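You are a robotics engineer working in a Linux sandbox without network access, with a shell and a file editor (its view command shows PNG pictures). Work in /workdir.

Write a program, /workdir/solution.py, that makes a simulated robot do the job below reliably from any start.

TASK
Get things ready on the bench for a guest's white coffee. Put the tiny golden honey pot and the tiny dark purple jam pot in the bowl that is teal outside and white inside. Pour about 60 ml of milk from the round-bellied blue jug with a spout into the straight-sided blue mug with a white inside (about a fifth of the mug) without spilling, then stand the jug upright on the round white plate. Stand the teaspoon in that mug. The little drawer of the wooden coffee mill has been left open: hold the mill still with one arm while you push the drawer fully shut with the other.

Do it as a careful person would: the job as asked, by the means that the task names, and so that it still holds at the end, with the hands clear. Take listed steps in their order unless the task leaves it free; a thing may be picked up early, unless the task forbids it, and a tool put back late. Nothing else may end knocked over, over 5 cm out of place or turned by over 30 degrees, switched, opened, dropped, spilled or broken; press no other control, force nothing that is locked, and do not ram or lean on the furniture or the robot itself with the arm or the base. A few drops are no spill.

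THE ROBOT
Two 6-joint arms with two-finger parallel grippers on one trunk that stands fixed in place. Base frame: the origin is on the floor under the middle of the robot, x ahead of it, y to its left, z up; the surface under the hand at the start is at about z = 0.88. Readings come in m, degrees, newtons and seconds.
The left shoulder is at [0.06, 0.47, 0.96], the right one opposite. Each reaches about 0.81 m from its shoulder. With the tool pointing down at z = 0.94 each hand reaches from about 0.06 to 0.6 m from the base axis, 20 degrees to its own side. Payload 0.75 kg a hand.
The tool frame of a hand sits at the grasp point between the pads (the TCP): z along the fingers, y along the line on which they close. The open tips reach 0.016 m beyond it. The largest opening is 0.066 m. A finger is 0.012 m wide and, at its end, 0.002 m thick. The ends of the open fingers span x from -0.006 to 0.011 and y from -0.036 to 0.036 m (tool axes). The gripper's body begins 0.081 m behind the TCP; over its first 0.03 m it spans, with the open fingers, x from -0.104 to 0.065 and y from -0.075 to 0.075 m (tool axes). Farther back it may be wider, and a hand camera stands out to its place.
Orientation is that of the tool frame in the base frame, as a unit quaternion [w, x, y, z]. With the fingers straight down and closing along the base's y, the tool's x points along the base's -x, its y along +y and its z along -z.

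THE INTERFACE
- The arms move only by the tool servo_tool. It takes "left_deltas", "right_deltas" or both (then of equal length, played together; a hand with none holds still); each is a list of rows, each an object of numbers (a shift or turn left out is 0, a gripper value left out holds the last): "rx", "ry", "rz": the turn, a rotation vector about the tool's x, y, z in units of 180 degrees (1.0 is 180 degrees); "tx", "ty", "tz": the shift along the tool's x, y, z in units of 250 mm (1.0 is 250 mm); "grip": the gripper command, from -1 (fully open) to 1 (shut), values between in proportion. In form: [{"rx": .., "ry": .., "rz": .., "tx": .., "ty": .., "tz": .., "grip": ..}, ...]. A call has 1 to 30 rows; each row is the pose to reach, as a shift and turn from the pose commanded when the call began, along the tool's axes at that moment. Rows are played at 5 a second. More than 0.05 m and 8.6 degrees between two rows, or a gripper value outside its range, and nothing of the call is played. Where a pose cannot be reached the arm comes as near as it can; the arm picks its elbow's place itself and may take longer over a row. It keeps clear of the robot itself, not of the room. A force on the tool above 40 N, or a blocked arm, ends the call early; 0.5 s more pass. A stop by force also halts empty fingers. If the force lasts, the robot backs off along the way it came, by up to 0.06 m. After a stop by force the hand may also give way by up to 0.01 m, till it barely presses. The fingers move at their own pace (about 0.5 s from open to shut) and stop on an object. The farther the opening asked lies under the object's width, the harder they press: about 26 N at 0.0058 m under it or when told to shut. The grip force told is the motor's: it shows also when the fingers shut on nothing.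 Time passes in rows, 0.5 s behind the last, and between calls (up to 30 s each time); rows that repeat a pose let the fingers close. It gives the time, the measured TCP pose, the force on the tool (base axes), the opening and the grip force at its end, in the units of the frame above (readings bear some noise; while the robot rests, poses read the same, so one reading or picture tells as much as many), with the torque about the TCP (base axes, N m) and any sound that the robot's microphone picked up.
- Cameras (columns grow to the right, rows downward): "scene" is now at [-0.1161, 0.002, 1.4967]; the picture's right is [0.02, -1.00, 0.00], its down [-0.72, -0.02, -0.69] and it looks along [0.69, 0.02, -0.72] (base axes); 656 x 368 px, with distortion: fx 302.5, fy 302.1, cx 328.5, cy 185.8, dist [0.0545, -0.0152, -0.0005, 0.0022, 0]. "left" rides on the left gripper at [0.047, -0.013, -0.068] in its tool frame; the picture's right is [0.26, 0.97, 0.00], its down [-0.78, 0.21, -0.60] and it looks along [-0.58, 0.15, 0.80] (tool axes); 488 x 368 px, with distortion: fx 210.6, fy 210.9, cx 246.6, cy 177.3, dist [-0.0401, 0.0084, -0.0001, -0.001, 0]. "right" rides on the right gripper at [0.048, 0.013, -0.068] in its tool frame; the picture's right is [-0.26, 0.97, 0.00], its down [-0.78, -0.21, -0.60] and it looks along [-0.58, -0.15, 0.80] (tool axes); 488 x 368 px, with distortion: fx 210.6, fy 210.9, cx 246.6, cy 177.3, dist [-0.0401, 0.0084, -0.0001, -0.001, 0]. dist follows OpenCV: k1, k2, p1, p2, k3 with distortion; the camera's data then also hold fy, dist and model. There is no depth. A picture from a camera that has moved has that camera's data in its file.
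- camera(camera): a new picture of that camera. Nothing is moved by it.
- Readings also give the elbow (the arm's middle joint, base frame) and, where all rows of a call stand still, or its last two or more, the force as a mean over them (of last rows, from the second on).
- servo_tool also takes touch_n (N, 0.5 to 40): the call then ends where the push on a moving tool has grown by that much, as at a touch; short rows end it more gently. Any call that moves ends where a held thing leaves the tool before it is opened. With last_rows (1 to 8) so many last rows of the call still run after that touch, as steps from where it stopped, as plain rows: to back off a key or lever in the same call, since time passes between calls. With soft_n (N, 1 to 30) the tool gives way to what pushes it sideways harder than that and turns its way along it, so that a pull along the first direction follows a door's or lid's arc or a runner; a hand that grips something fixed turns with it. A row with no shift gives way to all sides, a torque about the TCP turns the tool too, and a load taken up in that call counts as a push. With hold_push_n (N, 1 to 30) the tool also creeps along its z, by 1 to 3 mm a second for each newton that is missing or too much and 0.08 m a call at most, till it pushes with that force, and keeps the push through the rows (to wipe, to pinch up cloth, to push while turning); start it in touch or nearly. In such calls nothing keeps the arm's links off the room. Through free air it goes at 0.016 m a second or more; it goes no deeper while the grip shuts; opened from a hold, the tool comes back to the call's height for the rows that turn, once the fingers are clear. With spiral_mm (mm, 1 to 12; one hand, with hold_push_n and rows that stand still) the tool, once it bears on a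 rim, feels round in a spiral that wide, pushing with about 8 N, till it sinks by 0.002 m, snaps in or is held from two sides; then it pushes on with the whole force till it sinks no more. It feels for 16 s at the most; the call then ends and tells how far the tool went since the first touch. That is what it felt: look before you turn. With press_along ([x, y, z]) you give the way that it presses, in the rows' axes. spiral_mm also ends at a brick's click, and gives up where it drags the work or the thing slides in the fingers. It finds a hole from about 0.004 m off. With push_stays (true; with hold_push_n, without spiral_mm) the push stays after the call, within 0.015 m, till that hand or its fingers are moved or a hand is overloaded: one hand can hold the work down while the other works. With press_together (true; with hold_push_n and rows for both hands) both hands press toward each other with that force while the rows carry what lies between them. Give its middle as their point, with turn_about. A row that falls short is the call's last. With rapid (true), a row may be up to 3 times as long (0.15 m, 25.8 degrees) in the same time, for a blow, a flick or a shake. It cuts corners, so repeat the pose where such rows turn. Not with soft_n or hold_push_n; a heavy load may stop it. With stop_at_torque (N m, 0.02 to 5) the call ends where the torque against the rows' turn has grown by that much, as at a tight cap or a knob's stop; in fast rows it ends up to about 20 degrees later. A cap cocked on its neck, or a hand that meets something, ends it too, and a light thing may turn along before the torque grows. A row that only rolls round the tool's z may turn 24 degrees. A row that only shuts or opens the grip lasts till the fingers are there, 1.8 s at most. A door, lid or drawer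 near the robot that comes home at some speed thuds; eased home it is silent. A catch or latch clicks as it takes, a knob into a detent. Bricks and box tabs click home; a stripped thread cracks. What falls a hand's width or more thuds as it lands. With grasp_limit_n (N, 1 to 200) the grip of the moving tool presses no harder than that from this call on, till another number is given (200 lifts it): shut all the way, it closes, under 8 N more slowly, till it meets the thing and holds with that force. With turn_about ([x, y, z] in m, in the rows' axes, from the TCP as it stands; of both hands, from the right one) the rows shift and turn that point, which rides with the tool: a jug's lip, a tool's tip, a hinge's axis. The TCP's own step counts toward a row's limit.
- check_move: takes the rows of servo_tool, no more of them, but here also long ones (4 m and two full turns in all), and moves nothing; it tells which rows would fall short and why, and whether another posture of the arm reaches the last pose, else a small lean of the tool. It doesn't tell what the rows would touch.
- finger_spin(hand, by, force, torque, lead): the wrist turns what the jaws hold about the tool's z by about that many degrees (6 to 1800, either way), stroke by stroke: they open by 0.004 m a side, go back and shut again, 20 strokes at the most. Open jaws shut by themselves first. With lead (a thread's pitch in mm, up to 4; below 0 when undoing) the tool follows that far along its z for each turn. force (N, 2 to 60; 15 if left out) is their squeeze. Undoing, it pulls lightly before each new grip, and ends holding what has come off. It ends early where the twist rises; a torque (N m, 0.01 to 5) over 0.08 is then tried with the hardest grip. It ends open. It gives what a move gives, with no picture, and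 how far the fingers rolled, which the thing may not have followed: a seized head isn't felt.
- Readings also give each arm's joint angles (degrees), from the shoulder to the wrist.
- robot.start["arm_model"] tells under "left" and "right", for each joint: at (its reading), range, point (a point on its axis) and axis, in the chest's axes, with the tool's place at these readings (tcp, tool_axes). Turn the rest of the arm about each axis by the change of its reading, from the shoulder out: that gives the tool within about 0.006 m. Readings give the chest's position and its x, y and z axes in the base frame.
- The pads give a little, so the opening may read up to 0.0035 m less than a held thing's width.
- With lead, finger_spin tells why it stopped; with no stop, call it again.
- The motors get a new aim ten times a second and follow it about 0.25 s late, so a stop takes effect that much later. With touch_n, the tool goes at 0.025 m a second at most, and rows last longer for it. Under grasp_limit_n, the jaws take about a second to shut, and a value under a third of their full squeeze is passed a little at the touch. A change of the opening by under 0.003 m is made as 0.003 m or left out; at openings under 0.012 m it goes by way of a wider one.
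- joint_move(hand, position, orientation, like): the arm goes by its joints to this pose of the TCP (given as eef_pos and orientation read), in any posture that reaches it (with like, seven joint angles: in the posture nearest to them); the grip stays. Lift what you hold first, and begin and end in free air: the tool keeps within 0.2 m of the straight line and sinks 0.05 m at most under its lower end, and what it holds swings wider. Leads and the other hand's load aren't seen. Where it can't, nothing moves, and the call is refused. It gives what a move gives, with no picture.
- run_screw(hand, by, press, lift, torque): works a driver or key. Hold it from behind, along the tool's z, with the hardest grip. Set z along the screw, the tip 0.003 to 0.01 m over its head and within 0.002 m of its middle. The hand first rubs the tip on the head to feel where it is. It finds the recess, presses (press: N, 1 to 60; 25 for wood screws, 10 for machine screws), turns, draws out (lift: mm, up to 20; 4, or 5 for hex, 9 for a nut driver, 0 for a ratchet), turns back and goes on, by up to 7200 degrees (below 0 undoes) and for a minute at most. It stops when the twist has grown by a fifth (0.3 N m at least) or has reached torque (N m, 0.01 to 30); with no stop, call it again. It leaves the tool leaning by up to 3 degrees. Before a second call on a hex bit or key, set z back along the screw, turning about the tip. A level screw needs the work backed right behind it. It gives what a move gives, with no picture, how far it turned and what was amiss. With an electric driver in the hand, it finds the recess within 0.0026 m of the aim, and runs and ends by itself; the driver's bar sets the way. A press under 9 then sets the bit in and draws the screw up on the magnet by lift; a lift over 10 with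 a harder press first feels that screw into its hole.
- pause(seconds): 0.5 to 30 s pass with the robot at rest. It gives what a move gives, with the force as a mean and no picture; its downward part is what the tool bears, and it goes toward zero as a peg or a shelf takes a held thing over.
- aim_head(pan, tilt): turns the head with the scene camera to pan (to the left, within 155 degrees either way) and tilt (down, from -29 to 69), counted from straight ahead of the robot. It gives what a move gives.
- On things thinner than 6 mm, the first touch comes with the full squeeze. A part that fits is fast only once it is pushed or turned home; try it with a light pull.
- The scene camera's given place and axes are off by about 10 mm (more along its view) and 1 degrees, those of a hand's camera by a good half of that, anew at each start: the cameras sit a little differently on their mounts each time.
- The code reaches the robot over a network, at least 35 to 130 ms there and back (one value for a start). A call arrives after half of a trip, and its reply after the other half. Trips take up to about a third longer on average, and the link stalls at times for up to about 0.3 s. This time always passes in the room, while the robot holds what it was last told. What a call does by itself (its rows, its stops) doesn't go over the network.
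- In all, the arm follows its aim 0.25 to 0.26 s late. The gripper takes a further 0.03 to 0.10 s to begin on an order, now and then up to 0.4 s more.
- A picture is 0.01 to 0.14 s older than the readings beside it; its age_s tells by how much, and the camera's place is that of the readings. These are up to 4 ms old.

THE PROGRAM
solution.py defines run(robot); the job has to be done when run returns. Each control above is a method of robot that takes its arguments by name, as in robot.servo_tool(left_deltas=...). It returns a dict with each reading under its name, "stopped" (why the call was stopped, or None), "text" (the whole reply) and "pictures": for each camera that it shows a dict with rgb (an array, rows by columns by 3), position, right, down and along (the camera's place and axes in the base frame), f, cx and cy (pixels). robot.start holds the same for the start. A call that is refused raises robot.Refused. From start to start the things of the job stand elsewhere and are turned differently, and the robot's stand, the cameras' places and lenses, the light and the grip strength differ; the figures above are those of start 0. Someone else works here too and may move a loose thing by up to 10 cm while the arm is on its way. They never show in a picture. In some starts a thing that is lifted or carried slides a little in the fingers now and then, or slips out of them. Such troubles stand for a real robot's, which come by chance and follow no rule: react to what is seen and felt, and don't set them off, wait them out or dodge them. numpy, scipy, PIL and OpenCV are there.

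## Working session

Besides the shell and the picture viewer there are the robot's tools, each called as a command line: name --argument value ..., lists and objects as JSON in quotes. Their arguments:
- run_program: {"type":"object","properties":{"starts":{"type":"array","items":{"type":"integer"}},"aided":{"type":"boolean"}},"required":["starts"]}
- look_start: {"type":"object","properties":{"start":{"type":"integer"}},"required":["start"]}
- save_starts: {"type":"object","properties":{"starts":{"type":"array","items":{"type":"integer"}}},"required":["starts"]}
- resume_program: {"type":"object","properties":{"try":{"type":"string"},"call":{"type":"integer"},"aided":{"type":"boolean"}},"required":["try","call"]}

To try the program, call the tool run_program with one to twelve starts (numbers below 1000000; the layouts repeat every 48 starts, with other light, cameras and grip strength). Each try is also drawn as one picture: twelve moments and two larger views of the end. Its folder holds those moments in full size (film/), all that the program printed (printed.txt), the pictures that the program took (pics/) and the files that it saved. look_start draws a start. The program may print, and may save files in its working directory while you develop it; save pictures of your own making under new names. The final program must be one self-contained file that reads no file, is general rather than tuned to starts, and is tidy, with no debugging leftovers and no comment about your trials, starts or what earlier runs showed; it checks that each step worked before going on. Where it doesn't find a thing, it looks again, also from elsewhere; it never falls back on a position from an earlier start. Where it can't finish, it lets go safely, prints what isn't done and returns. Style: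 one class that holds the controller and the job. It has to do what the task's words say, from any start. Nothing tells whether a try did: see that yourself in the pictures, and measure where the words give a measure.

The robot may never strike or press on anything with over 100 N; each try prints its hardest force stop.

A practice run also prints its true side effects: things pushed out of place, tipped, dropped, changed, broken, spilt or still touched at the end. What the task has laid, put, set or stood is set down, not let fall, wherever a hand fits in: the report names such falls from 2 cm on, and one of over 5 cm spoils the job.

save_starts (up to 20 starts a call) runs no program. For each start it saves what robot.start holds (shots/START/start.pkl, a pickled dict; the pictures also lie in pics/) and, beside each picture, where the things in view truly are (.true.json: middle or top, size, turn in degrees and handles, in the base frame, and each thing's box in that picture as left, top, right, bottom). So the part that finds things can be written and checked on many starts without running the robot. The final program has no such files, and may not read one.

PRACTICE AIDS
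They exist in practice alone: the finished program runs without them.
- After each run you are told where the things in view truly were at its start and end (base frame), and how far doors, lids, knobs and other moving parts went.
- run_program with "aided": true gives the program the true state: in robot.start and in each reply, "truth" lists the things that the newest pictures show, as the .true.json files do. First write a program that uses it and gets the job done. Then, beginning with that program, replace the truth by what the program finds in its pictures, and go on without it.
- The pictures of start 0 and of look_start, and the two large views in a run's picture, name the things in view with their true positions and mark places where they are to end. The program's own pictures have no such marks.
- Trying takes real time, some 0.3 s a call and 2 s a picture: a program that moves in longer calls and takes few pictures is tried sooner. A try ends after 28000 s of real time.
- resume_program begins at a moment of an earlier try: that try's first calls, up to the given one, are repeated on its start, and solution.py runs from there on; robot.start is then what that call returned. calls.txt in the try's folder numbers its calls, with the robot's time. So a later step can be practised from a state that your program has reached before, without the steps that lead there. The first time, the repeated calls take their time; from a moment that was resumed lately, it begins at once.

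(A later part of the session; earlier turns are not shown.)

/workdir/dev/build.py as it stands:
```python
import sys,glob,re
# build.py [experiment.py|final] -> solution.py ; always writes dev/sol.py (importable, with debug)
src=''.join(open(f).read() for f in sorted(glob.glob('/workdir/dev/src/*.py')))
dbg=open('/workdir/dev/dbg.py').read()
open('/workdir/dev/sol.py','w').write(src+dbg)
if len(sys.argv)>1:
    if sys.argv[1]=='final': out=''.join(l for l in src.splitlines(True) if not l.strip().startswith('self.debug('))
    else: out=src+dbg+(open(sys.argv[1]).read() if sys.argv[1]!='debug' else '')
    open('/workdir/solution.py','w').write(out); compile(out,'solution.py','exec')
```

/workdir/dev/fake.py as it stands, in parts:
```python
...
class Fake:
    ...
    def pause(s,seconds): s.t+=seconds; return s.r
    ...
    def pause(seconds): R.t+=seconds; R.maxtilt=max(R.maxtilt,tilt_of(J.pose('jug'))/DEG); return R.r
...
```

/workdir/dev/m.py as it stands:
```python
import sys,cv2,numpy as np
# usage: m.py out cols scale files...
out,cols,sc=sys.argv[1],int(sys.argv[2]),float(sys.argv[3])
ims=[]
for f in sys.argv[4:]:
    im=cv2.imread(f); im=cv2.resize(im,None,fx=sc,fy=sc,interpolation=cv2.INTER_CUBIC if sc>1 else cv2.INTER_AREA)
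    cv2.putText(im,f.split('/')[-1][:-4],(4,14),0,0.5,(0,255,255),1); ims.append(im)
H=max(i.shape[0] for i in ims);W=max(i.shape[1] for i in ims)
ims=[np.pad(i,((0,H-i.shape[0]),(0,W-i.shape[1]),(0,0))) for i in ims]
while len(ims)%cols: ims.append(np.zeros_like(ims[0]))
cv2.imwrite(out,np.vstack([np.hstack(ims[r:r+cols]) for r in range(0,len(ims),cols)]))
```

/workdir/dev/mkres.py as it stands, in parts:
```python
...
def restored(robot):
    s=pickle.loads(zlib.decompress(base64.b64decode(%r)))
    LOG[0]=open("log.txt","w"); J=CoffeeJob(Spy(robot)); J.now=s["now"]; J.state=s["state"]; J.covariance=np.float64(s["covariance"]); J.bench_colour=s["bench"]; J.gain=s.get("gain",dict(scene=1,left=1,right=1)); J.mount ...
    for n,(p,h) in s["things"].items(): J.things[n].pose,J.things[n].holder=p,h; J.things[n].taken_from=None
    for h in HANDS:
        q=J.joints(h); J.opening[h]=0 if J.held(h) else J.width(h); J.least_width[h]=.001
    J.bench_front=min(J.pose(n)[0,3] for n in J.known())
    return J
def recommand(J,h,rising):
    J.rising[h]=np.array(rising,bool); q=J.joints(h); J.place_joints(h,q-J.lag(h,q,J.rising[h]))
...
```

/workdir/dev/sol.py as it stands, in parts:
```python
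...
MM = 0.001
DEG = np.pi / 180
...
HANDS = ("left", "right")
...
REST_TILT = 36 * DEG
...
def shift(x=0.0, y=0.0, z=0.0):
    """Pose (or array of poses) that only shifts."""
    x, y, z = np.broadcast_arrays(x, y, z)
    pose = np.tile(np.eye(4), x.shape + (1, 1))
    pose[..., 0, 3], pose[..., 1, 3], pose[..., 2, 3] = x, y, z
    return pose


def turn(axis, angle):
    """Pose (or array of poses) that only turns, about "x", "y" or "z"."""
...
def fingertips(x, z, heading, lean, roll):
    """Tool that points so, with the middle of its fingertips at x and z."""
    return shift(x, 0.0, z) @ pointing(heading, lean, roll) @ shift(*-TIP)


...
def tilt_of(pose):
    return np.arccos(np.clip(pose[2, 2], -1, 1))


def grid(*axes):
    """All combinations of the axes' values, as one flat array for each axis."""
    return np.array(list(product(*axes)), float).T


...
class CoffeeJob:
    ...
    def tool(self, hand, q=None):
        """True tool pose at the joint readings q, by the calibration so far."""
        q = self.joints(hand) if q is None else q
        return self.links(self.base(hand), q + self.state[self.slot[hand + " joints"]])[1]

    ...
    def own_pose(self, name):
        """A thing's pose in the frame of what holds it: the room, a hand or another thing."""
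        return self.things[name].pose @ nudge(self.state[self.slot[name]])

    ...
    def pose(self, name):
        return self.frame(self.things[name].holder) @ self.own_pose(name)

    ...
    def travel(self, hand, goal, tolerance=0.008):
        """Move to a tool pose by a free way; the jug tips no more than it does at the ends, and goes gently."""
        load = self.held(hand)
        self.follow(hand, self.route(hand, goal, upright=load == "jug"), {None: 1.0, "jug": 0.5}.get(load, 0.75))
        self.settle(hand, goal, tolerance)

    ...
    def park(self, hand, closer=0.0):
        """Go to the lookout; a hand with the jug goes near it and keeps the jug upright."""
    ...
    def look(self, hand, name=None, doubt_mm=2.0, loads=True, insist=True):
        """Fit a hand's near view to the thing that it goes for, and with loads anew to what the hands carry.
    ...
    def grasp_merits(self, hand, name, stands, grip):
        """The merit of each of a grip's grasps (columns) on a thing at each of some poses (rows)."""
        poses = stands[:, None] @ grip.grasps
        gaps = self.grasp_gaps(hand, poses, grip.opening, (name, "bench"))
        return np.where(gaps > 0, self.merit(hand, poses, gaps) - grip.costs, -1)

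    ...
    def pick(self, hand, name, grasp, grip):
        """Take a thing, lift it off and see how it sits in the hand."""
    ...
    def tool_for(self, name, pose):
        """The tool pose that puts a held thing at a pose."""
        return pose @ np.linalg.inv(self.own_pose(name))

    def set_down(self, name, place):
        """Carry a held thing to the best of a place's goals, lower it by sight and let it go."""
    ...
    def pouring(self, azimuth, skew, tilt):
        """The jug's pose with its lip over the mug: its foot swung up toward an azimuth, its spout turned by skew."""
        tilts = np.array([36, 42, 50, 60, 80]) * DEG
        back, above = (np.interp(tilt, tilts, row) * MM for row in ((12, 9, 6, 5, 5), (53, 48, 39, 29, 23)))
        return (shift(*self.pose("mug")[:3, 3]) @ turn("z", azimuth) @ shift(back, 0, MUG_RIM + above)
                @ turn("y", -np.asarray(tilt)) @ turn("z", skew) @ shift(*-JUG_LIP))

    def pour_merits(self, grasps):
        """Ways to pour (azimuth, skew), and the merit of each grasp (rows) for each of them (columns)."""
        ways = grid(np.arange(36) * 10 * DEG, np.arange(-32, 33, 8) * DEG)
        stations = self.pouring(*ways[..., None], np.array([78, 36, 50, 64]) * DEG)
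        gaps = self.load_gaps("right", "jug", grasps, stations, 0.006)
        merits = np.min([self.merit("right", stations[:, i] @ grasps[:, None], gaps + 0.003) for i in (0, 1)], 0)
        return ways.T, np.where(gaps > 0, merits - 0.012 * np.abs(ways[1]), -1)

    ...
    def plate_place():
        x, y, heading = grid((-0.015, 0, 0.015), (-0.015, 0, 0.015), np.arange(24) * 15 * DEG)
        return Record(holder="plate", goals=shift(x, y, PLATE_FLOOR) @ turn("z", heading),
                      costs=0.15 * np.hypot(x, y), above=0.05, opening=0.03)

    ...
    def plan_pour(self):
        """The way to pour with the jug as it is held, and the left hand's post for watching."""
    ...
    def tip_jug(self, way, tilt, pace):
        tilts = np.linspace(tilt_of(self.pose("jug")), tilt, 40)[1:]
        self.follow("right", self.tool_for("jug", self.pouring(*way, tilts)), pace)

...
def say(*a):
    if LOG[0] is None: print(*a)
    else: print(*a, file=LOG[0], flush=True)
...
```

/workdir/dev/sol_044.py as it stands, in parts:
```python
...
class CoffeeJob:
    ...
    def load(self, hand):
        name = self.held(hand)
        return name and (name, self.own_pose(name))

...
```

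resume_program --try "044_start225" --call 68 --aided true

```text
start 225: the program ran to its end; ended at 92 s after 33 calls; force stops 0; side effects: milk jug tipped; milk jug is still touched; picture: runs/045_start225/film.png
truly, at the start (base frame, m): small honey pot middle [0.336, 0.117, 0.9], turned -51.0 degrees; bowl top [0.371, 0.293, 0.887], turned -92.0 degrees; small jam pot middle [0.421, 0.158, 0.9], turned -61.0 degrees; milk jug middle [0.315, -0.057, 0.93], turned -167.0 degrees; blue mug middle [0.423, -0.186, 0.924], turned -13.0 degrees; plate top [0.41, -0.36, 0.885], turned 0.0 degrees; coffee mill middle [0.5, 0.01, 0.978], turned -90.0 degrees; coffee mill drawer middle [0.429, 0.01, 0.921], slid to 0.06 (shut 0.0, open 0.075); teaspoon middle [0.32, -0.2, 0.887], turned -90.0 degrees; coffee mill crank middle [0.5, -0.05, 1.101], turned to 0.0 degrees (shut 0.0, open 360.0); teal breakfast bowl middle [0.371, 0.293, 0.911], turned -92.0 degrees; egg middle [0.579, 0.502, 0.91], turned 161.0 degrees; plate middle [0.41, -0.36, 0.891], turned 0.0 degrees; egg middle [0.594, 0.544, 0.91], turned 95.0 degrees; orange half middle [0.58, 0.353, 0.912], turned 58.0 degrees; egg middle [0.595, 0.585, 0.91], turned 57.0 degrees
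truly, at the end (base frame, m): small honey pot middle [0.371, 0.313, 0.908], turned -19.0 degrees; bowl top [0.37, 0.292, 0.887], turned -91.0 degrees; small jam pot middle [0.371, 0.271, 0.91], turned -31.0 degrees; milk jug middle [0.306, -0.155, 0.999], turned 171.0 degrees; blue mug middle [0.423, -0.186, 0.924], turned -13.0 degrees; plate top [0.41, -0.36, 0.885], turned 0.0 degrees; coffee mill middle [0.5, 0.01, 0.978], turned -90.0 degrees; coffee mill drawer middle [0.429, 0.01, 0.921], slid to 0.06 (shut 0.0, open 0.075); teaspoon middle [0.32, -0.2, 0.887], turned -90.0 degrees; coffee mill crank middle [0.5, -0.05, 1.101], turned to 0.0 degrees (shut 0.0, open 360.0); plate middle [0.41, -0.36, 0.891], turned 0.0 degrees; teal breakfast bowl middle [0.37, 0.292, 0.911], turned -91.0 degrees; lettuce leaf middle [0.577, -0.178, 0.894], turned -92.0 degrees; tray of washed lettuce middle [0.615, -0.27, 0.892], turned -90.0 degrees; lettuce leaf middle [0.652, -0.178, 0.892], turned -82.0 degrees; orange half middle [0.58, 0.353, 0.912], turned 58.0 degrees
truly, parts that move: coffee mill drawer slides from 0 (shut) to 75 (open) mm: 60 at the start, 60 to 60 on the way, 60 at the end; coffee mill crank turns from 0 (shut) to 360 (open) degrees: 0 at the start, 0 to 0 on the way, 0 at the end
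```

```bash
cd /workdir/runs/045_start225; grep -v "^    settle" log.txt | cut -c1-200; python3 ../../dev/m.py /tmp/a.png 6 0.6 p0*.jpg p1[0-2].jpg
```

```text
start 72.7 [0.279, -0.0631, 0.967] 0.0061 None rigid 1 (1, array([23.6,  3. , 25.6]))
      #1 joint r n=0 t=73.7 p=[0.2776, -0.0625, 0.9675] w=0.0061 g=30.0 F=[4.0, 10.4, -4.6] q=[69, 14, 93, -19, 62, -113] 
rec 73.7 [0.2776, -0.0625, 0.9675] 0.0061 None rigid 1 (2, array([23.9,  4.1, 26.5]))
      #2 servo r n=2 t=74.9 p=[0.2689, -0.0742, 0.9698] w=0.0061 g=30.2 F=[1.3, 3.7, -11.6] q=[67, 12, 92, -11, 66, -116] 
part 74.9 [0.2689, -0.0742, 0.9698] 0.0061 None rigid 8 (8, array([23.5,  3.7, 26.9]))
      #3 servo r n=2 t=76.0 p=[0.261, -0.0884, 0.9894] w=0.0088 g=30.1 F=[-1.3, 0.1, -11.1] q=[64, 9, 92, -5, 70, -117] 
part 76.0 [0.261, -0.0884, 0.9894] 0.0088 None rigid 13 (29, array([10.7,  4.2, 45. ]))
      #4 servo r n=2 t=77.1 p=[0.2536, -0.0997, 0.9925] w=0.0088 g=30.6 F=[-0.8, 1.2, -13.7] q=[62, 9, 92, 2, 74, -119] 
part 77.1 [0.2536, -0.0997, 0.9925] 0.0088 None rigid 21 (35, array([12. ,  4.1, 45. ]))
      #5 servo r n=2 t=78.2 p=[0.2554, -0.1123, 1.0053] w=0.0088 g=29.9 F=[-0.1, 1.9, -13.3] q=[58, 7, 92, 6, 77, -119] 
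part 78.2 [0.2554, -0.1123, 1.0053] 0.0088 None rigid 25 (40, array([11.9,  4.2, 44.9]))
      #6 servo r n=1 t=79.2 p=[0.2616, -0.1166, 1.0129] w=0.0088 g=30.1 F=[-0.6, -1.4, -12.8] q=[57, 7, 90, 7, 79, -120] 
part 79.2 [0.2616, -0.1166, 1.0129] 0.0088 None rigid 26 (41, array([12. ,  4.3, 45.2]))
      #7 servo r n=1 t=80.1 p=[0.266, -0.1217, 1.0137] w=0.0088 g=30.2 F=[-1.0, 1.6, -12.9] q=[55, 7, 90, 8, 80, -120] 
part 80.1 [0.266, -0.1217, 1.0137] 0.0088 None rigid 28 (43, array([12.5,  4. , 45.2]))
      #8 servo r n=1 t=81.0 p=[0.2715, -0.128, 1.0204] w=0.0088 g=30.4 F=[-1.8, 0.2, -12.5] q=[54, 7, 89, 9, 82, -120] 
part 81.0 [0.2715, -0.128, 1.0204] 0.0088 None rigid 29 (44, array([12. ,  4.3, 45.6]))
      #9 servo r n=1 t=82.0 p=[0.2777, -0.1334, 1.0261] w=0.0088 g=30.1 F=[-0.7, -0.9, -12.9] q=[52, 7, 88, 11, 83, -120] 
part 82.0 [0.2777, -0.1334, 1.0261] 0.0088 None rigid 31 (45, array([12.4,  3.8, 44.5]))
      #10 servo r n=1 t=82.9 p=[0.284, -0.1394, 1.0282] w=0.0088 g=30.0 F=[-11.4, -12.8, -10.0] q=[50, 7, 88, 12, 85, -120] 
part 82.9 [0.284, -0.1394, 1.0282] 0.0088 None rigid 32 (47, array([13.3,  3.6, 44.5]))
      #11 servo r n=1 t=83.8 p=[0.29, -0.1437, 1.0346] w=0.0088 g=29.8 F=[-11.9, -12.9, -11.9] q=[48, 8, 86, 13, 87, -120] 
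part 83.8 [0.29, -0.1437, 1.0346] 0.0088 None rigid 33 (48, array([12.3,  3.4, 44.8]))
      #12 servo r n=1 t=84.8 p=[0.2946, -0.1494, 1.0396] w=0.0088 g=30.0 F=[0.0, 1.4, -12.9] q=[47, 8, 85, 14, 88, -119] 
part 84.8 [0.2946, -0.1494, 1.0396] 0.0088 None rigid 35 (50, array([12.3,  3.6, 45.2]))
      #13 servo r n=1 t=85.7 p=[0.3014, -0.1558, 1.0472] w=0.0088 g=30.1 F=[-13.3, -11.5, -11.9] q=[45, 8, 84, 16, 90, -119] 
part 85.7 [0.3014, -0.1558, 1.0472] 0.0088 None rigid 36 (51, array([13.3,  3.1, 44.3]))
pause 87.9 [0.3018, -0.1556, 1.0476] 0.0088 None rigid 36 (51, array([13.2,  3.5, 44.8]))
pause 90.1 [0.3021, -0.1555, 1.0476] 0.0088 None rigid 36 (51, array([13.1,  3.6, 44.6]))
pause 92.3 [0.3023, -0.1554, 1.0476] 0.0088 None rigid 36 (51, array([12.9,  3.5, 44.8]))
```

View /tmp/a.png

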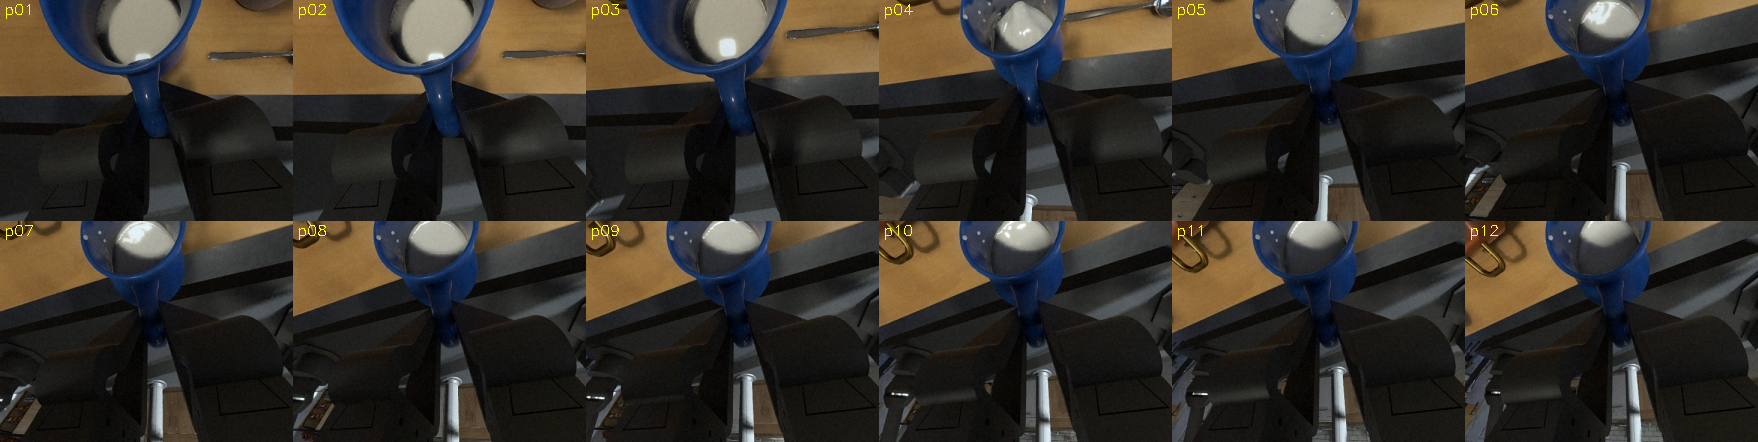

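```bash
cd /workdir/dev
cat > t_slides.py <<'EOF'
import pickle,glob,sys,numpy as np
np.set_printoptions(suppress=True,linewidth=200)
n=0
for d in sorted(glob.glob('/workdir/runs/0[1-4]*_start*')):
    try: S=pickle.load(open(d+'/snap.pkl','rb'))
    except Exception: continue
    if len(S)<30: continue
    n+=1; last={}
    for s in S:
        for name,(p,h) in s['things'].items():
            if h in('left','right'):
                w=s['now'][h+'_width']
                if name in last:
                    p0,w0,i0=last[name]
                    dd=(p-p0)[:3,3]*1e3; a=np.degrees(np.arccos(np.clip((np.trace(p[:3,:3]@p0[:3,:3].T)-1)/2,-1,1)))
                    if np.linalg.norm(dd)>4.5 or abs(w-w0)>0.0008: print(d[14:],name,s['i'],s['now']['time'],dd.round(1),round(a),w0,w)
                last[name]=(p,w,s['i'])
            else: last.pop(name,None)
print(n,'runs')
EOF
OMP_NUM_THREADS=1 python3 t_slides.py | tail -80; sed -n 140,215p src/a_head.py
```

```text
021_start138 jug 33 73.9 [0. 0. 0.] 0 0.0089 0.0123
021_start147 jug 42 113.9 [0. 0. 0.] 0 0.0076 0.0062
037_start205 jug 33 77.1 [0. 0. 0.] 0 0.0066 0.0053
043_start217 spoon 91 199.2 [0. 0. 0.] 0 0.0081 0.0013
044_start225 jug 36 76.6 [0. 0. 0.] 0 0.0061 0.0109
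044_start225 jug 37 80.4 [-48.3   0.1  36.1] 1 0.0109 0.0109
44 runs
    blob: colour, height and radius of the patch by which the thing is first spotted.
    turns: how many headings to try; a handle, the spoon's bowl and the crank point along x.
    """
    def rings(wall):
        return [ring(*point) for point in wall]

    def pot(colour):
        return Record(
            pieces=lathe(colour, rings([(18.1, 1), (19.6, 32)]))
            + lathe("any", rings([(20.5, 32), (20.5, 40.5)])) + [("white", ring(19.3, 41))],
            solids=[(0, 0, 0, 0, 21, 0, 41)], balls=[(0, 0, 14, 23), (0, 0, 28, 23)],
            blob=("white", 41, 19), turns=1)

    jug = rings(JUG_WALL)
    for points in jug:
        side = np.arctan2(points[:, 1], -points[:, 0])
        points[:, 0] -= 8.5 * np.exp(-(side / 0.33) ** 2) * ramp(points[:, 2], 70, 100) ** 2
    jug_handle = [(26, 0, 87), (52, 0, 89), (68, 0, 79), (71.4, 0, 62), (59.4, 0, 41.5), (35.5, 0, 24)]
    mug_handle = [(38, 0, 73), (60, 0, 72), (68.3, 0, 64), (69, 0, 36.5), (61, 0, 25), (40, 0, 18)]
    drawer_handle = [(-20, -60, 50), (-20, -80, 50), (-13, -88, 50), (13, -88, 50), (20, -80, 50),
                     (20, -60, 50)]
    models = {
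        "plate": Record(
            pieces=[("white", ring(110.2, 18, 48))],
            solids=[(0, 0, 0, 0, 110, 0, 22)], blob=("white", 18, 110), turns=1),
        "bowl": Record(
            pieces=lathe("teal", rings([(30, 0), (49, 12), (59, 28), (66.7, 45), (72, 62)]))
            + [("white", ring(69.5, 62))],
            solids=[(0, 0, 0, 0, 73, 40, 63, 11), (0, 0, 0, 0, 66, 22, 40, 15), (0, 0, 0, 0, 55, 0, 22, 13)],
            blob=("white", 62, 70), turns=1),
        "mug": Record(
            pieces=tube("blue", mug_handle, (4.6, 5.5, 4.6))
            + lathe("blue", rings([(34, 0), (37.6, 6), (38.6, 87.5)])) + [("white", ring(35.2, 87.5))],
            solids=[(0, 0, 0, 0, 39, 0, 88, 4), (55, 0, 15, 0, 6, 14, 78)],
            blob=("white", 88, 35), turns=24),
        "jug": Record(
            pieces=tube("blue", jug_handle, (3.8, 6.5, 3.8)) + lathe("blue", jug)
            + [("any", ring(25, 100))],
            solids=[(0, 0, 0, 0, 37, 0, 64), (-4, 0, 4, 0, 31, 64, 100), (50, 0, 19, 0, 7, 20, 94)],
            balls=[(0, 0, 21, 33), (0, 0, 40, 37), (0, 0, 62, 32), (0, 0, 85, 33), (56, 0, 74, 21), (50, 0, 44, 20)],
            blob=("blue", 55, 45), turns=24),
        "mill": Record(
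            pieces=block("wood", (-74, 74), (-74, 74), (0, 10))
            + block("wood", (-59.3, 59.3), (-59.3, 59.3), (10, 99))
            + block("wood", (-66.5, 66.5), (-66.5, 66.5), (99, 108.3))
            + lathe("any", rings([(16, 112), (42.7, 129), (53.5, 165)])) + [("gold", ring(53.5, 165))]
            + tube("any", [(0, 60, 110), (0, 60, 180), (0, 0, 188), (0, 0, 198), (85, 0, 198)], 7)
            + tube("any", [(85, 0, 210), (85, 0, 238)], 13),
            solids=[(0, 0, 75, 75, 0, 0, 11), (0, 0, 60, 60, 0, 0, 99), (0, 0, 67, 67, 0, 99, 109),
                    (0, 60, 0, 0, 7, 109, 190), (0, 30, 0, 30, 7, 178, 194), (0, 0, 0, 0, 9, 109, 206),
                    (42, 0, 42, 0, 8, 191, 205), (85, 0, 0, 0, 14, 200, 255),
                    (0, 0, 0, 0, 54, 150, 165, 4), (0, 0, 0, 0, 49, 125, 150, 5)],
            blob=("wood", 60, 80), turns=24),
        "drawer": Record(
            pieces=block("wood", (-43.9, 43.9), (-57.5, 0), (21.7, 72.3))
            + tube("any", drawer_handle, 4),
            solids=[(0, -29, 44, 29, 0, 21, 73), (0, -75, 21, 14, 4, 45, 55)], blob=None, turns=1),
        "honey": pot("gold"),
        "jam": pot("purple"),
        "spoon": Record(
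            pieces=[("steel", np.array([[-116.4, -4.4, 3], [-116.4, 4.4, 3], [-22, -2.1, 13], [-22, 2.1, 13]])),
                    ("steel", ring(1, 10.4) * (22.7, 14, 1))],
            solids=[(-46, 0, 58, 0, 13, 0, 14)],
            balls=[(7, 0, 8, 16), (-8, 0, 8, 15)] + [(x, 0, 8, 8) for x in range(-30, -115, -14)],
            blob=("steel", 10, 16), turns=48),
    }
    for name, model in models.items():
        model.sure = 0.3
        model.pieces = [(colour, points * MM) for colour, points in model.pieces]
        model.solids = np.array([(solid + (0,))[:8] for solid in model.solids]) * MM
        model.balls = np.array(getattr(model, "balls", [])) * MM
    return models
```

```bash
cd /workdir/dev; cat > x_wall.py <<'EOF'
PHIS,ZT,RT=(35,-35,60,-60,90,-90),62,30
def run(robot):
    J=restored(robot); h="right"; k=[0]; own0=[None]
    def show(tag):
        r=J.now; c=robot.camera(camera=h); T=[t for t in c.get("truth",[]) if "jug" in t["name"]]
        k[0]+=1; cv2.imwrite(f"p{k[0]:02d}.jpg",c["pictures"][h]["rgb"][:,:,::-1])
        own=None
        if T: own=((np.linalg.inv(J.tool(h))@shift(*T[0]["centre"]))[:3,3]*1e3).round(1)
        say("SHOW",k[0],tag,r["time"],r[h+"_eef_pos"],r[h+"_width"],r.get("stopped"),'rigid',round(tilt_of(J.tool(h)@own0[0])/DEG),'est',round(tilt_of(J.pose("jug"))/DEG),T and (T[0]["tilt"],own))
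    for s in HANDS: recommand(J,s,[0,0,0,1,1,1])
    J.park("left")
    phi,heading=grid(np.array(PHIS)*DEG,(np.pi/2,-np.pi/2))
    G=turn("z",phi)@fingertips(RT*MM,ZT*MM,heading,0,0)
    pros=J.pour_merits(G)[1].max(1); grip=Record(grasps=G,opening=0.024,costs=pros.max()-pros,widths=(0.0005,0.012))
    m=J.grasp_merits(h,"jug",J.pose("jug")[None],grip)[0]; say("prospects",pros.round(4),m.round(4))
    J.pick(h,"jug",G[m.argmax()],grip); own0[0]=J.own_pose("jug"); show("picked")
    way,post=J.plan_pour()
    J.travel(h,J.tool_for("jug",J.pouring(*way,REST_TILT))); show("there"); J.look(h); show("looked")
    for t in (45,52,58,64):
        J.tip_jug(way,t*DEG,.4); J.now=robot.pause(seconds=2.5); J.look(h); show(t)
    J.tip_jug(way,REST_TILT,.6); J.look(h); show("back")
    J.set_down("jug",J.plate_place()); show("down")
EOF
python3 mkres.py 044_start225 31 x_wall.py; sed -n 1,200p t_job.py | head -60; cat fake.py | head -70
```

```text
call 52 time 55.0
from fake import *
import sys,io,contextlib
sol.VERBOSE.clear(); sol.VERBOSE.add('note'); sol.SAVE[0]=False
ids=[int(a) for a in sys.argv[1:] if a!='v'] or range(48)
for i in ids:
    J,R=make(i); t=time.process_time(); o=io.StringIO()
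    with contextlib.redirect_stdout(o): J.run()
    L=o.getvalue().splitlines()
    if 'v' in sys.argv: print('\n'.join(L))
    pick=lambda k:[l.split(k)[1] for l in L if k in l]
    n=lambda k,c:' '.join(x.strip()[:c] for x in pick(k))
    print(i,f"t={R.t:.0f} cpu={time.process_time()-t:.0f} q3={R.minq:.0f}",'J',n('choose jug',1),n('pour plan',21).split(']')[0],'S',n('choose spoon',13),'M',n('mill plan',9)[:20],*sorted(set(pick('TROUBLE'))),*['LIFT'+x for x in pick('lift off')],L[-1] if L[-1]!='All done.' else '',flush=True)
    if 0: print(i,f"t={R.t:.0f} cpu={time.process_time()-t:.0f} q3={R.minq:.0f}",'jug',[x.split()[0] for x in pick('choose jug')],[x[:22] for x in pick('pour plan')],'spoon',[x[:14] for x in pick('choose spoon')],'mill',[x[:14] for x in pick('mill plan')],sorted(set(pick('TROUBLE'))),L[-1] if L[-1]!='All done.' else '',flush=True)
# kinematic stand-in for the robot: checks planning on true layouts, no pictures
from t_find import *
import sol
class Fake:
    class Refused(Exception): pass
    def __init__(s,i):
        s.start=load(i); s.r=dict(s.start); s.t=0; s.calls=0; s.cmd={}; s.J=None; s.rows=0; s.minq=99; s.maxtilt=0
    def setq(s,h,q): s.r=dict(s.r); s.r[h+'_joint angles']=np.insert(q*SENSE[h]/DEG,2,0).tolist(); s.r['stopped']=None; s.r['time']=round(s.t,1); s.calls+=1; s.minq=min(s.minq,q[2]/DEG); return s.r
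    def joint_move(s,hand,position,orientation,like):
        q=np.delete(like,2)*DEG*SENSE[hand]; s.cmd[hand]=s.J.read_tool(hand,q); s.t+=2; return s.setq(hand,q)
    def servo_tool(s,**k):
        h='left' if 'left_deltas' in k else 'right'; rows=k[h+'_deltas']; assert 1<=len(rows)<=30
        P=np.array([np.eye(4)]+[nudge(np.r_[np.array([r['tx'],r['ty'],r['tz']])*.25,np.array([r['rx'],r['ry'],r['rz']])*np.pi]) for r in rows])
        l,a=apart(P[1:],P[:-1]); assert l.max()<.05 and a.max()<8.6*DEG,(l.max(),a.max()/DEG)
        s.cmd[h]=s.cmd[h]@P[-1]; s.t+=.6+.2*len(rows); w=.033*(1-rows[-1]['grip'])
        if w<.001:
            tip=(s.J.tool(h)@shift(*TIP))[:3,3]; w=0
            for n,o,r,ww in (('jug',(0,0,.078),.012,.059),('jug',(.039,0,.053),.01,.006),('honey',(0,0,.017),.01,.04),('jam',(0,0,.017),.01,.04),('spoon',(-.065,0,.003),.04,.006),('mill',(0,0,.155),.06,.003),('mill',(0,0,.104),.09,.01)):
                if np.linalg.norm((s.J.pose(n)@shift(*o))[:3,3]-tip)<r: w=ww
        s.r[h+'_width']=w
        return s.setq(h,s.last(h))
    def pause(s,seconds): s.t+=seconds; return s.r
    def aim_head(s,pan,tilt): s.r=dict(s.r); s.r['head pan, tilt']=[pan,tilt]; return s.r
def make(i,clutter=True):
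    R=Fake(i); J=CoffeeJob(R); R.J=J; T=truth(i)
    for n in NAMES: J.assume(n,truepose(n,T),0,0)
    J.assume('drawer',shift(y=-.06),0,0,'mill')
    J.mount={h:np.linalg.inv(J.read_tool(h,J.joints(h)))@np.r_[np.array([R.start['pictures'][h][k] for k in('right','down','along','position')]).T,[[0,0,0,1]]] for h in HANDS}
    if clutter:
        v=J.view('scene',R.start['pictures']['scene']); J.register(v); J.map_clutter(v)
    play=J.play
    def play2(h,c,**k): R.last=lambda h:c[-1]; play(h,c,**k)
    J.play=play2; J.lag=lambda h,q,r:np.zeros(6)
    J.glance=lambda *a:None; J.survey=lambda *a:[J.park(h) for h in HANDS]; J.look=lambda *a,**k:Record(seen=dict.fromkeys(J.things,1),gone=[])
    def pause(seconds): R.t+=seconds; R.maxtilt=max(R.maxtilt,tilt_of(J.pose('jug'))/DEG); return R.r
    R.pause=pause; J.milk_in_mug=lambda *a:max(0,(R.maxtilt-61)*4.2)
    J.lettering=J.streak_in_mug=lambda *a:1; J.view=lambda *a:None; J.register=lambda *a:Record(seen={},gone=[])
    J.begin=lambda:[J.place_joints(h,J.solve(h,J.lookout(h))) for h in HANDS]
    return J,R
```

resume_program --try "044_start225" --call 52 --aided true

```text
start 225: the program ran to its end; ended at 115 s after 55 calls; force stops 0; side effects: milk jug tipped; picture: runs/046_start225/film.png
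truly, at the start (base frame, m): small honey pot middle [0.336, 0.117, 0.9], turned -51.0 degrees; bowl top [0.371, 0.293, 0.887], turned -92.0 degrees; small jam pot middle [0.421, 0.158, 0.9], turned -61.0 degrees; milk jug middle [0.315, -0.057, 0.93], turned -167.0 degrees; blue mug middle [0.423, -0.186, 0.924], turned -13.0 degrees; plate top [0.41, -0.36, 0.885], turned 0.0 degrees; coffee mill middle [0.5, 0.01, 0.978], turned -90.0 degrees; coffee mill drawer middle [0.429, 0.01, 0.921], slid to 0.06 (shut 0.0, open 0.075); teaspoon middle [0.32, -0.2, 0.887], turned -90.0 degrees; coffee mill crank middle [0.5, -0.05, 1.101], turned to 0.0 degrees (shut 0.0, open 360.0); teal breakfast bowl middle [0.371, 0.293, 0.911], turned -92.0 degrees; egg middle [0.579, 0.502, 0.91], turned 161.0 degrees; plate middle [0.41, -0.36, 0.891], turned 0.0 degrees; egg middle [0.594, 0.544, 0.91], turned 95.0 degrees; orange half middle [0.58, 0.353, 0.912], turned 58.0 degrees; egg middle [0.595, 0.585, 0.91], turned 57.0 degrees
truly, at the end (base frame, m): small honey pot middle [0.371, 0.313, 0.908], turned -19.0 degrees; bowl top [0.37, 0.292, 0.887], turned -91.0 degrees; small jam pot middle [0.371, 0.271, 0.91], turned -31.0 degrees; milk jug middle [0.403, -0.404, 0.915], turned -179.0 degrees; blue mug middle [0.423, -0.186, 0.924], turned -13.0 degrees; plate top [0.412, -0.379, 0.885], turned 6.0 degrees; coffee mill middle [0.5, 0.01, 0.978], turned -90.0 degrees; coffee mill drawer middle [0.429, 0.01, 0.921], slid to 0.06 (shut 0.0, open 0.075); teaspoon middle [0.32, -0.2, 0.887], turned -90.0 degrees; mug top [0.405, -0.182, 0.886], turned -13.0 degrees; plate middle [0.412, -0.379, 0.891], turned 6.0 degrees; lettuce leaf middle [0.579, -0.363, 0.893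], turned -90.0 degrees; lettuce leaf middle [0.578, -0.27, 0.894], turned -89.0 degrees; tray of washed lettuce middle [0.615, -0.27, 0.892], turned -90.0 degrees; teal breakfast bowl middle [0.37, 0.292, 0.911], turned -91.0 degrees; lettuce leaf middle [0.577, -0.178, 0.894], turned -92.0 degrees
truly, parts that move: coffee mill drawer slides from 0 (shut) to 75 (open) mm: 60 at the start, 60 to 60 on the way, 60 at the end; coffee mill crank turns from 0 (shut) to 360 (open) degrees: 0 at the start, 0 to 0 on the way, 0 at the end
```

```bash
cd /workdir/runs/046_start225; grep -v "^    settle" log.txt | cut -c1-170 | tail -62; python3 ../../dev/m.py /tmp/a.png 5 0.7 p0*.jpg
```

```text
      #1 joint l n=0 t=56.1 p=[0.3663, 0.2622, 0.9924] w=0.054 g=0.1 F=[-1.1, 1.2, -8.5] q=[34, 1, 102, 0, 74, -58] 
      #2 joint r n=0 t=57.0 p=[0.271, -0.3605, 1.1668] w=0.0659 g=0.1 F=[1.5, 0.3, -10.0] q=[17, -28, 98, 13, 98, -42] 
      #3 servo l n=8 t=59.2 p=[0.2655, 0.3491, 1.1727] w=0.054 g=0.1 F=[0.0, -2.1, -7.5] q=[19, -30, 98, 14, 96, -41] 
      #4 servo l n=1 t=60.2 p=[0.2657, 0.35, 1.173] w=0.0659 g=0.0 F=[1.6, 0.3, -8.0] q=[19, -30, 98, 14, 96, -41] 
prospects [0.0117 0.013  0.0122 0.0128 0.0117 0.013  0.0123 0.0126 0.0126 0.0111 0.011  0.0127] [ 0.0102  0.0131 -1.      0.0128  0.0107  0.0129  0.0113  0.0126  0.0121  
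      #5 servo r n=12 t=63.5 p=[0.313, -0.0714, 1.0241] w=0.0239 g=0.1 F=[-11.7, -17.9, -8.3] q=[57, 23, 65, 1, 91, -76] 
  [1] t=63.5 cpu=1 right drawer:0.85 jug:0.97 mill:0.85 
      #7 servo r n=1 t=64.6 p=[0.3092, -0.0709, 1.0234] w=0.0239 g=0.1 F=[13.0, 20.8, 6.8] q=[58, 22, 66, 1, 91, -77] 
      #8 servo r n=2 t=65.6 p=[0.3084, -0.0715, 0.9921] w=0.0239 g=0.2 F=[11.8, 19.4, 4.5] q=[58, 22, 73, 1, 85, -78] 
      #9 servo r n=1 t=66.4 p=[0.3082, -0.0717, 0.9888] w=0.0239 g=0.0 F=[-4.7, -5.2, -0.1] q=[58, 22, 73, 1, 84, -77] 
  [2] t=66.4 cpu=1 right drawer:0.86 jug:0.95 mill:0.59 
      #11 servo r n=2 t=67.9 p=[0.3077, -0.0712, 0.9624] w=0.0239 g=0.2 F=[1.6, 2.6, 6.1] q=[58, 23, 77, 1, 80, -77] 
      #12 servo r n=1 t=68.7 p=[0.3082, -0.0711, 0.9606] w=0.0239 g=0.0 F=[1.5, 3.6, 6.5] q=[58, 23, 77, 1, 79, -77] 
  [3] t=68.7 cpu=1 right drawer:0.67 jug:0.92 mill:0.65 
      #14 servo r n=1 t=70.1 p=[0.3082, -0.0712, 0.9592] w=0.0042 g=29.7 F=[1.9, 4.3, 9.4] q=[58, 23, 77, 1, 79, -77] 
 t=70.1 gripped jug 0.0042 29.7
      #15 servo r n=3 t=71.3 p=[0.3083, -0.072, 0.9811] w=0.0042 g=29.9 F=[-0.3, -0.4, -13.7] q=[58, 23, 73, 1, 84, -76] 
  [4] t=71.3 cpu=1 right bowl:0.38 drawer:0.87 jug:0.99 mill:0.73 
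SHOW 1 picked 71.3 [0.3083, -0.072, 0.9811] 0.0042 None rigid 3 est 3 (6, array([ -5.6, -13.4,  25.1]))
 t=71.3 pour plan 0.001 [140.   8.] [ 0.406 -0.084  1.106]
      #17 servo r n=17 t=76.1 p=[0.3283, -0.1533, 1.0422] w=0.0034 g=30.3 F=[16.8, 12.7, -1.7] q=[33, 13, 84, 36, 92, -58] 
SHOW 2 there 76.1 [0.3283, -0.1533, 1.0422] 0.0034 None rigid 35 est 35 (29, array([11.8, -9.9, 63.2]))
  [5] t=76.1 cpu=2 right drawer:0.25 mill:0.79 mug:0.84 GONE jug
SHOW 3 looked 76.1 [0.3283, -0.1533, 1.0422] 0.0034 None rigid 35 est 35 (29, array([ 11.9, -10.5,  62.2]))
      #19 servo r n=6 t=78.4 p=[0.3391, -0.1547, 1.0476] w=0.0034 g=29.5 F=[-11.7, -4.7, -6.2] q=[29, 16, 83, 44, 95, -61] 
  [6] t=81.5 cpu=2 right mill:0.60 mug:0.84 
SHOW 4 45 81.5 [0.3393, -0.1546, 1.0477] 0.0034 None rigid 45 est 45 (30, array([ 21.8, -14. ,  60.1]))
      #21 servo r n=6 t=83.7 p=[0.3406, -0.1611, 1.0419] w=0.0034 g=29.7 F=[1.5, 1.9, 2.1] q=[26, 19, 84, 50, 98, -64] 
  [7] t=86.8 cpu=2 right drawer:0.39 mill:0.45 mug:0.82 GONE jug
SHOW 5 52 86.8 [0.3403, -0.1614, 1.0412] 0.0034 None rigid 52 est 52 (35, array([ 23.5, -14.9,  59.3]))
      #23 servo r n=3 t=88.5 p=[0.3427, -0.1635, 1.0454] w=0.0034 g=30.2 F=[-3.7, 0.0, -0.9] q=[25, 20, 84, 54, 101, -66] 
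  [8] t=91.6 cpu=3 right mug:0.96 
SHOW 6 58 91.6 [0.343, -0.1637, 1.0442] 0.0034 None rigid 58 est 58 (38, array([ 28. , -14.4,  56.9]))
      #25 servo r n=2 t=93.0 p=[0.3474, -0.1675, 1.0462] w=0.0034 g=30.4 F=[-18.3, -6.2, -6.6] q=[23, 22, 84, 59, 104, -67] 
  [9] t=96.1 cpu=3 right mug:0.98 GONE mill
SHOW 7 64 96.1 [0.3479, -0.1674, 1.0466] 0.0034 None rigid 64 est 64 (40, array([ 31.6, -16.6,  55. ]))
      #27 servo r n=9 t=98.9 p=[0.3319, -0.1533, 1.043] w=0.0032 g=30.7 F=[6.0, 3.2, -8.2] q=[33, 14, 83, 37, 92, -58] 
  [10] t=98.9 cpu=3 right mill:0.77 mug:0.68 
SHOW 8 back 98.9 [0.3319, -0.1533, 1.043] 0.0032 None rigid 36 est 36 (29, array([ 32.2, -13. ,  57.5]))
      #29 servo r n=15 t=102.9 p=[0.3792, -0.3577, 1.0175] w=0.0029 g=30.7 F=[13.0, 4.5, 1.3] q=[18, -5, 104, 3, 79, -74] 
  [11] t=102.9 cpu=3 right  GONE jug
      #31 servo r n=1 t=103.9 p=[0.3797, -0.3583, 1.0117] w=0.0029 g=30.0 F=[0.9, 0.6, 3.2] q=[18, -5, 105, 3, 78, -74] 
      #32 servo r n=3 t=105.1 p=[0.3811, -0.3552, 0.9791] w=0.0038 g=30.0 F=[2.8, 1.9, 8.7] q=[18, -3, 109, 3, 71, -75] 
      #33 servo r n=1 t=106.0 p=[0.3789, -0.3549, 0.9742] w=0.0034 g=30.5 F=[3.3, 5.8, 12.2] q=[18, -3, 110, 3, 71, -75] 
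      #34 servo r n=1 t=106.8 p=[0.3763, -0.3563, 0.9737] w=0.0034 g=29.9 F=[-1.5, 6.5, 8.0] q=[18, -3, 110, 3, 71, -75] 
      #35 servo r n=1 t=107.5 p=[0.3763, -0.3575, 0.9734] w=0.0034 g=30.2 F=[-5.9, 6.4, 9.5] q=[18, -3, 110, 3, 71, -75] 
  [12] t=107.5 cpu=3 right bowl:0.47 
      #37 servo r n=1 t=108.6 p=[0.3813, -0.3617, 0.9739] w=0.0034 g=29.8 F=[-14.2, 0.2, 0.3] q=[17, -2, 110, 3, 71, -75] 
      #38 servo r n=1 t=109.6 p=[0.3785, -0.3545, 0.9732] w=0.0029 g=29.4 F=[14.5, 4.1, -0.1] q=[18, -3, 110, 4, 71, -75] 
      #39 servo r n=1 t=110.4 p=[0.3793, -0.36, 0.9752] w=0.0027 g=30.4 F=[-0.6, 4.1, -8.9] q=[17, -3, 110, 3, 71, -75] 
      #40 servo r n=3 t=111.6 p=[0.3783, -0.3527, 0.963] w=0.0027 g=30.1 F=[1.3, 5.6, 10.9] q=[18, -2, 112, 4, 68, -75] 
 t=111.6 set down jug [-0.6  7.1  5.9] [-0.   -0.01  1.  ]
      #41 servo r n=1 t=112.6 p=[0.3783, -0.3537, 0.9602] w=0.0294 g=0.0 F=[-3.2, 3.2, 4.3] q=[18, -2, 112, 4, 68, -75] 
      #42 servo r n=7 t=114.7 p=[0.3789, -0.362, 1.0285] w=0.0296 g=0.1 F=[0.1, 1.1, -9.7] q=[17, -5, 102, 3, 82, -75] 
SHOW 9 down 114.7 [0.3789, -0.362, 1.0285] 0.0296 None rigid 0 est 1 (76, array([ 47.8, -20.3, 110.6]))
```

View /tmp/a.png

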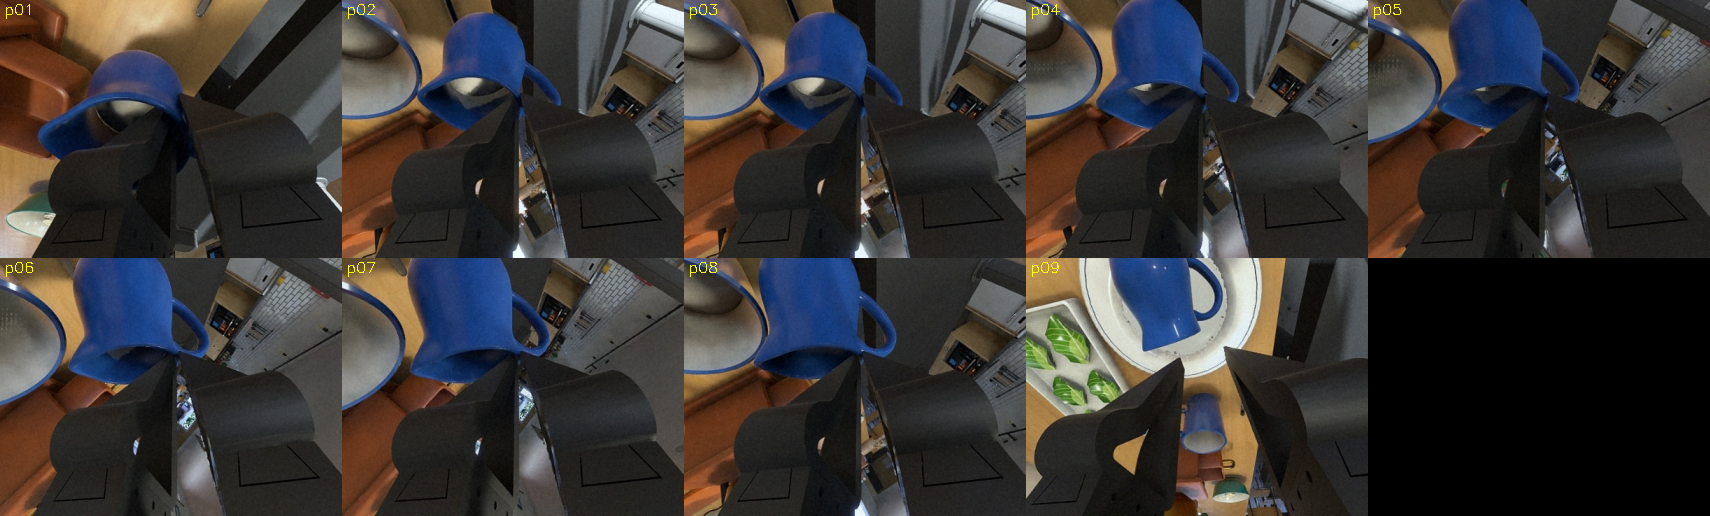

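```bash
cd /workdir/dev
cat > x_up.py <<'EOF'
TILT=0
def run(robot):
    J=restored(robot); h="right"
    own0=J.own_pose("jug"); k=[0]
    def show(tag):
        r=J.now; c=robot.camera(camera=h); T=[t for t in c.get("truth",[]) if "jug" in t["name"]]
        k[0]+=1; cv2.imwrite(f"p{k[0]:02d}.jpg",c["pictures"][h]["rgb"][:,:,::-1])
        own=None
        if T: own=((np.linalg.inv(J.tool(h))@shift(*T[0]["centre"]))[:3,3]*1e3).round(1)
        say("SHOW",tag,r["time"],r[h+"_eef_pos"],r[h+"_width"],r.get("stopped"),'rigid',round(tilt_of(J.tool(h)@own0)/DEG),T and (T[0]["tilt"],own))
    recommand(J,"right",[1,0,0,1,1,0]); show("rec")
    way=np.array([160,8])*DEG
    J.travel(h,J.tool_for("jug",shift(-.02,0,.04)@J.pouring(*way,TILT*DEG))); show("there")
    J.now=robot.pause(seconds=1.5); show("pause")
    J.travel(h,J.tool_for("jug",shift(-.02,0,.04)@J.pouring(*way,20*DEG))); show("tilted")
EOF
python3 mkres.py 044_start225 35 x_up.py
```

```text
call 68 time 72.7
```

resume_program --try "044_start225" --call 68 --aided true

```text
start 225: the program ran to its end; ended at 81 s after 8 calls; force stops 0; side effects: milk jug tipped; milk jug is still touched; picture: runs/047_start225/film.png
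truly, at the start (base frame, m): small honey pot middle [0.336, 0.117, 0.9], turned -51.0 degrees; bowl top [0.371, 0.293, 0.887], turned -92.0 degrees; small jam pot middle [0.421, 0.158, 0.9], turned -61.0 degrees; milk jug middle [0.315, -0.057, 0.93], turned -167.0 degrees; blue mug middle [0.423, -0.186, 0.924], turned -13.0 degrees; plate top [0.41, -0.36, 0.885], turned 0.0 degrees; coffee mill middle [0.5, 0.01, 0.978], turned -90.0 degrees; coffee mill drawer middle [0.429, 0.01, 0.921], slid to 0.06 (shut 0.0, open 0.075); teaspoon middle [0.32, -0.2, 0.887], turned -90.0 degrees; coffee mill crank middle [0.5, -0.05, 1.101], turned to 0.0 degrees (shut 0.0, open 360.0); teal breakfast bowl middle [0.371, 0.293, 0.911], turned -92.0 degrees; egg middle [0.579, 0.502, 0.91], turned 161.0 degrees; plate middle [0.41, -0.36, 0.891], turned 0.0 degrees; egg middle [0.594, 0.544, 0.91], turned 95.0 degrees; orange half middle [0.58, 0.353, 0.912], turned 58.0 degrees; egg middle [0.595, 0.585, 0.91], turned 57.0 degrees
truly, at the end (base frame, m): small honey pot middle [0.371, 0.313, 0.908], turned -19.0 degrees; bowl top [0.37, 0.292, 0.887], turned -91.0 degrees; small jam pot middle [0.371, 0.271, 0.91], turned -31.0 degrees; milk jug middle [0.281, -0.152, 1.009], turned 173.0 degrees; blue mug middle [0.423, -0.186, 0.924], turned -13.0 degrees; plate top [0.41, -0.36, 0.885], turned 0.0 degrees; coffee mill middle [0.5, 0.01, 0.978], turned -90.0 degrees; coffee mill drawer middle [0.429, 0.01, 0.921], slid to 0.06 (shut 0.0, open 0.075); teaspoon middle [0.32, -0.2, 0.887], turned -90.0 degrees; coffee mill crank middle [0.5, -0.05, 1.101], turned to 0.0 degrees (shut 0.0, open 360.0); plate middle [0.41, -0.36, 0.891], turned 0.0 degrees; teal breakfast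 bowl middle [0.37, 0.292, 0.911], turned -91.0 degrees; lettuce leaf middle [0.578, -0.27, 0.894], turned -89.0 degrees; tray of washed lettuce middle [0.615, -0.27, 0.892], turned -90.0 degrees; lettuce leaf middle [0.579, -0.363, 0.893], turned -90.0 degrees; lettuce leaf middle [0.652, -0.178, 0.892], turned -82.0 degrees
truly, parts that move: coffee mill drawer slides from 0 (shut) to 75 (open) mm: 60 at the start, 60 to 60 on the way, 60 at the end; coffee mill crank turns from 0 (shut) to 360 (open) degrees: 0 at the start, 0 to 0 on the way, 0 at the end
```

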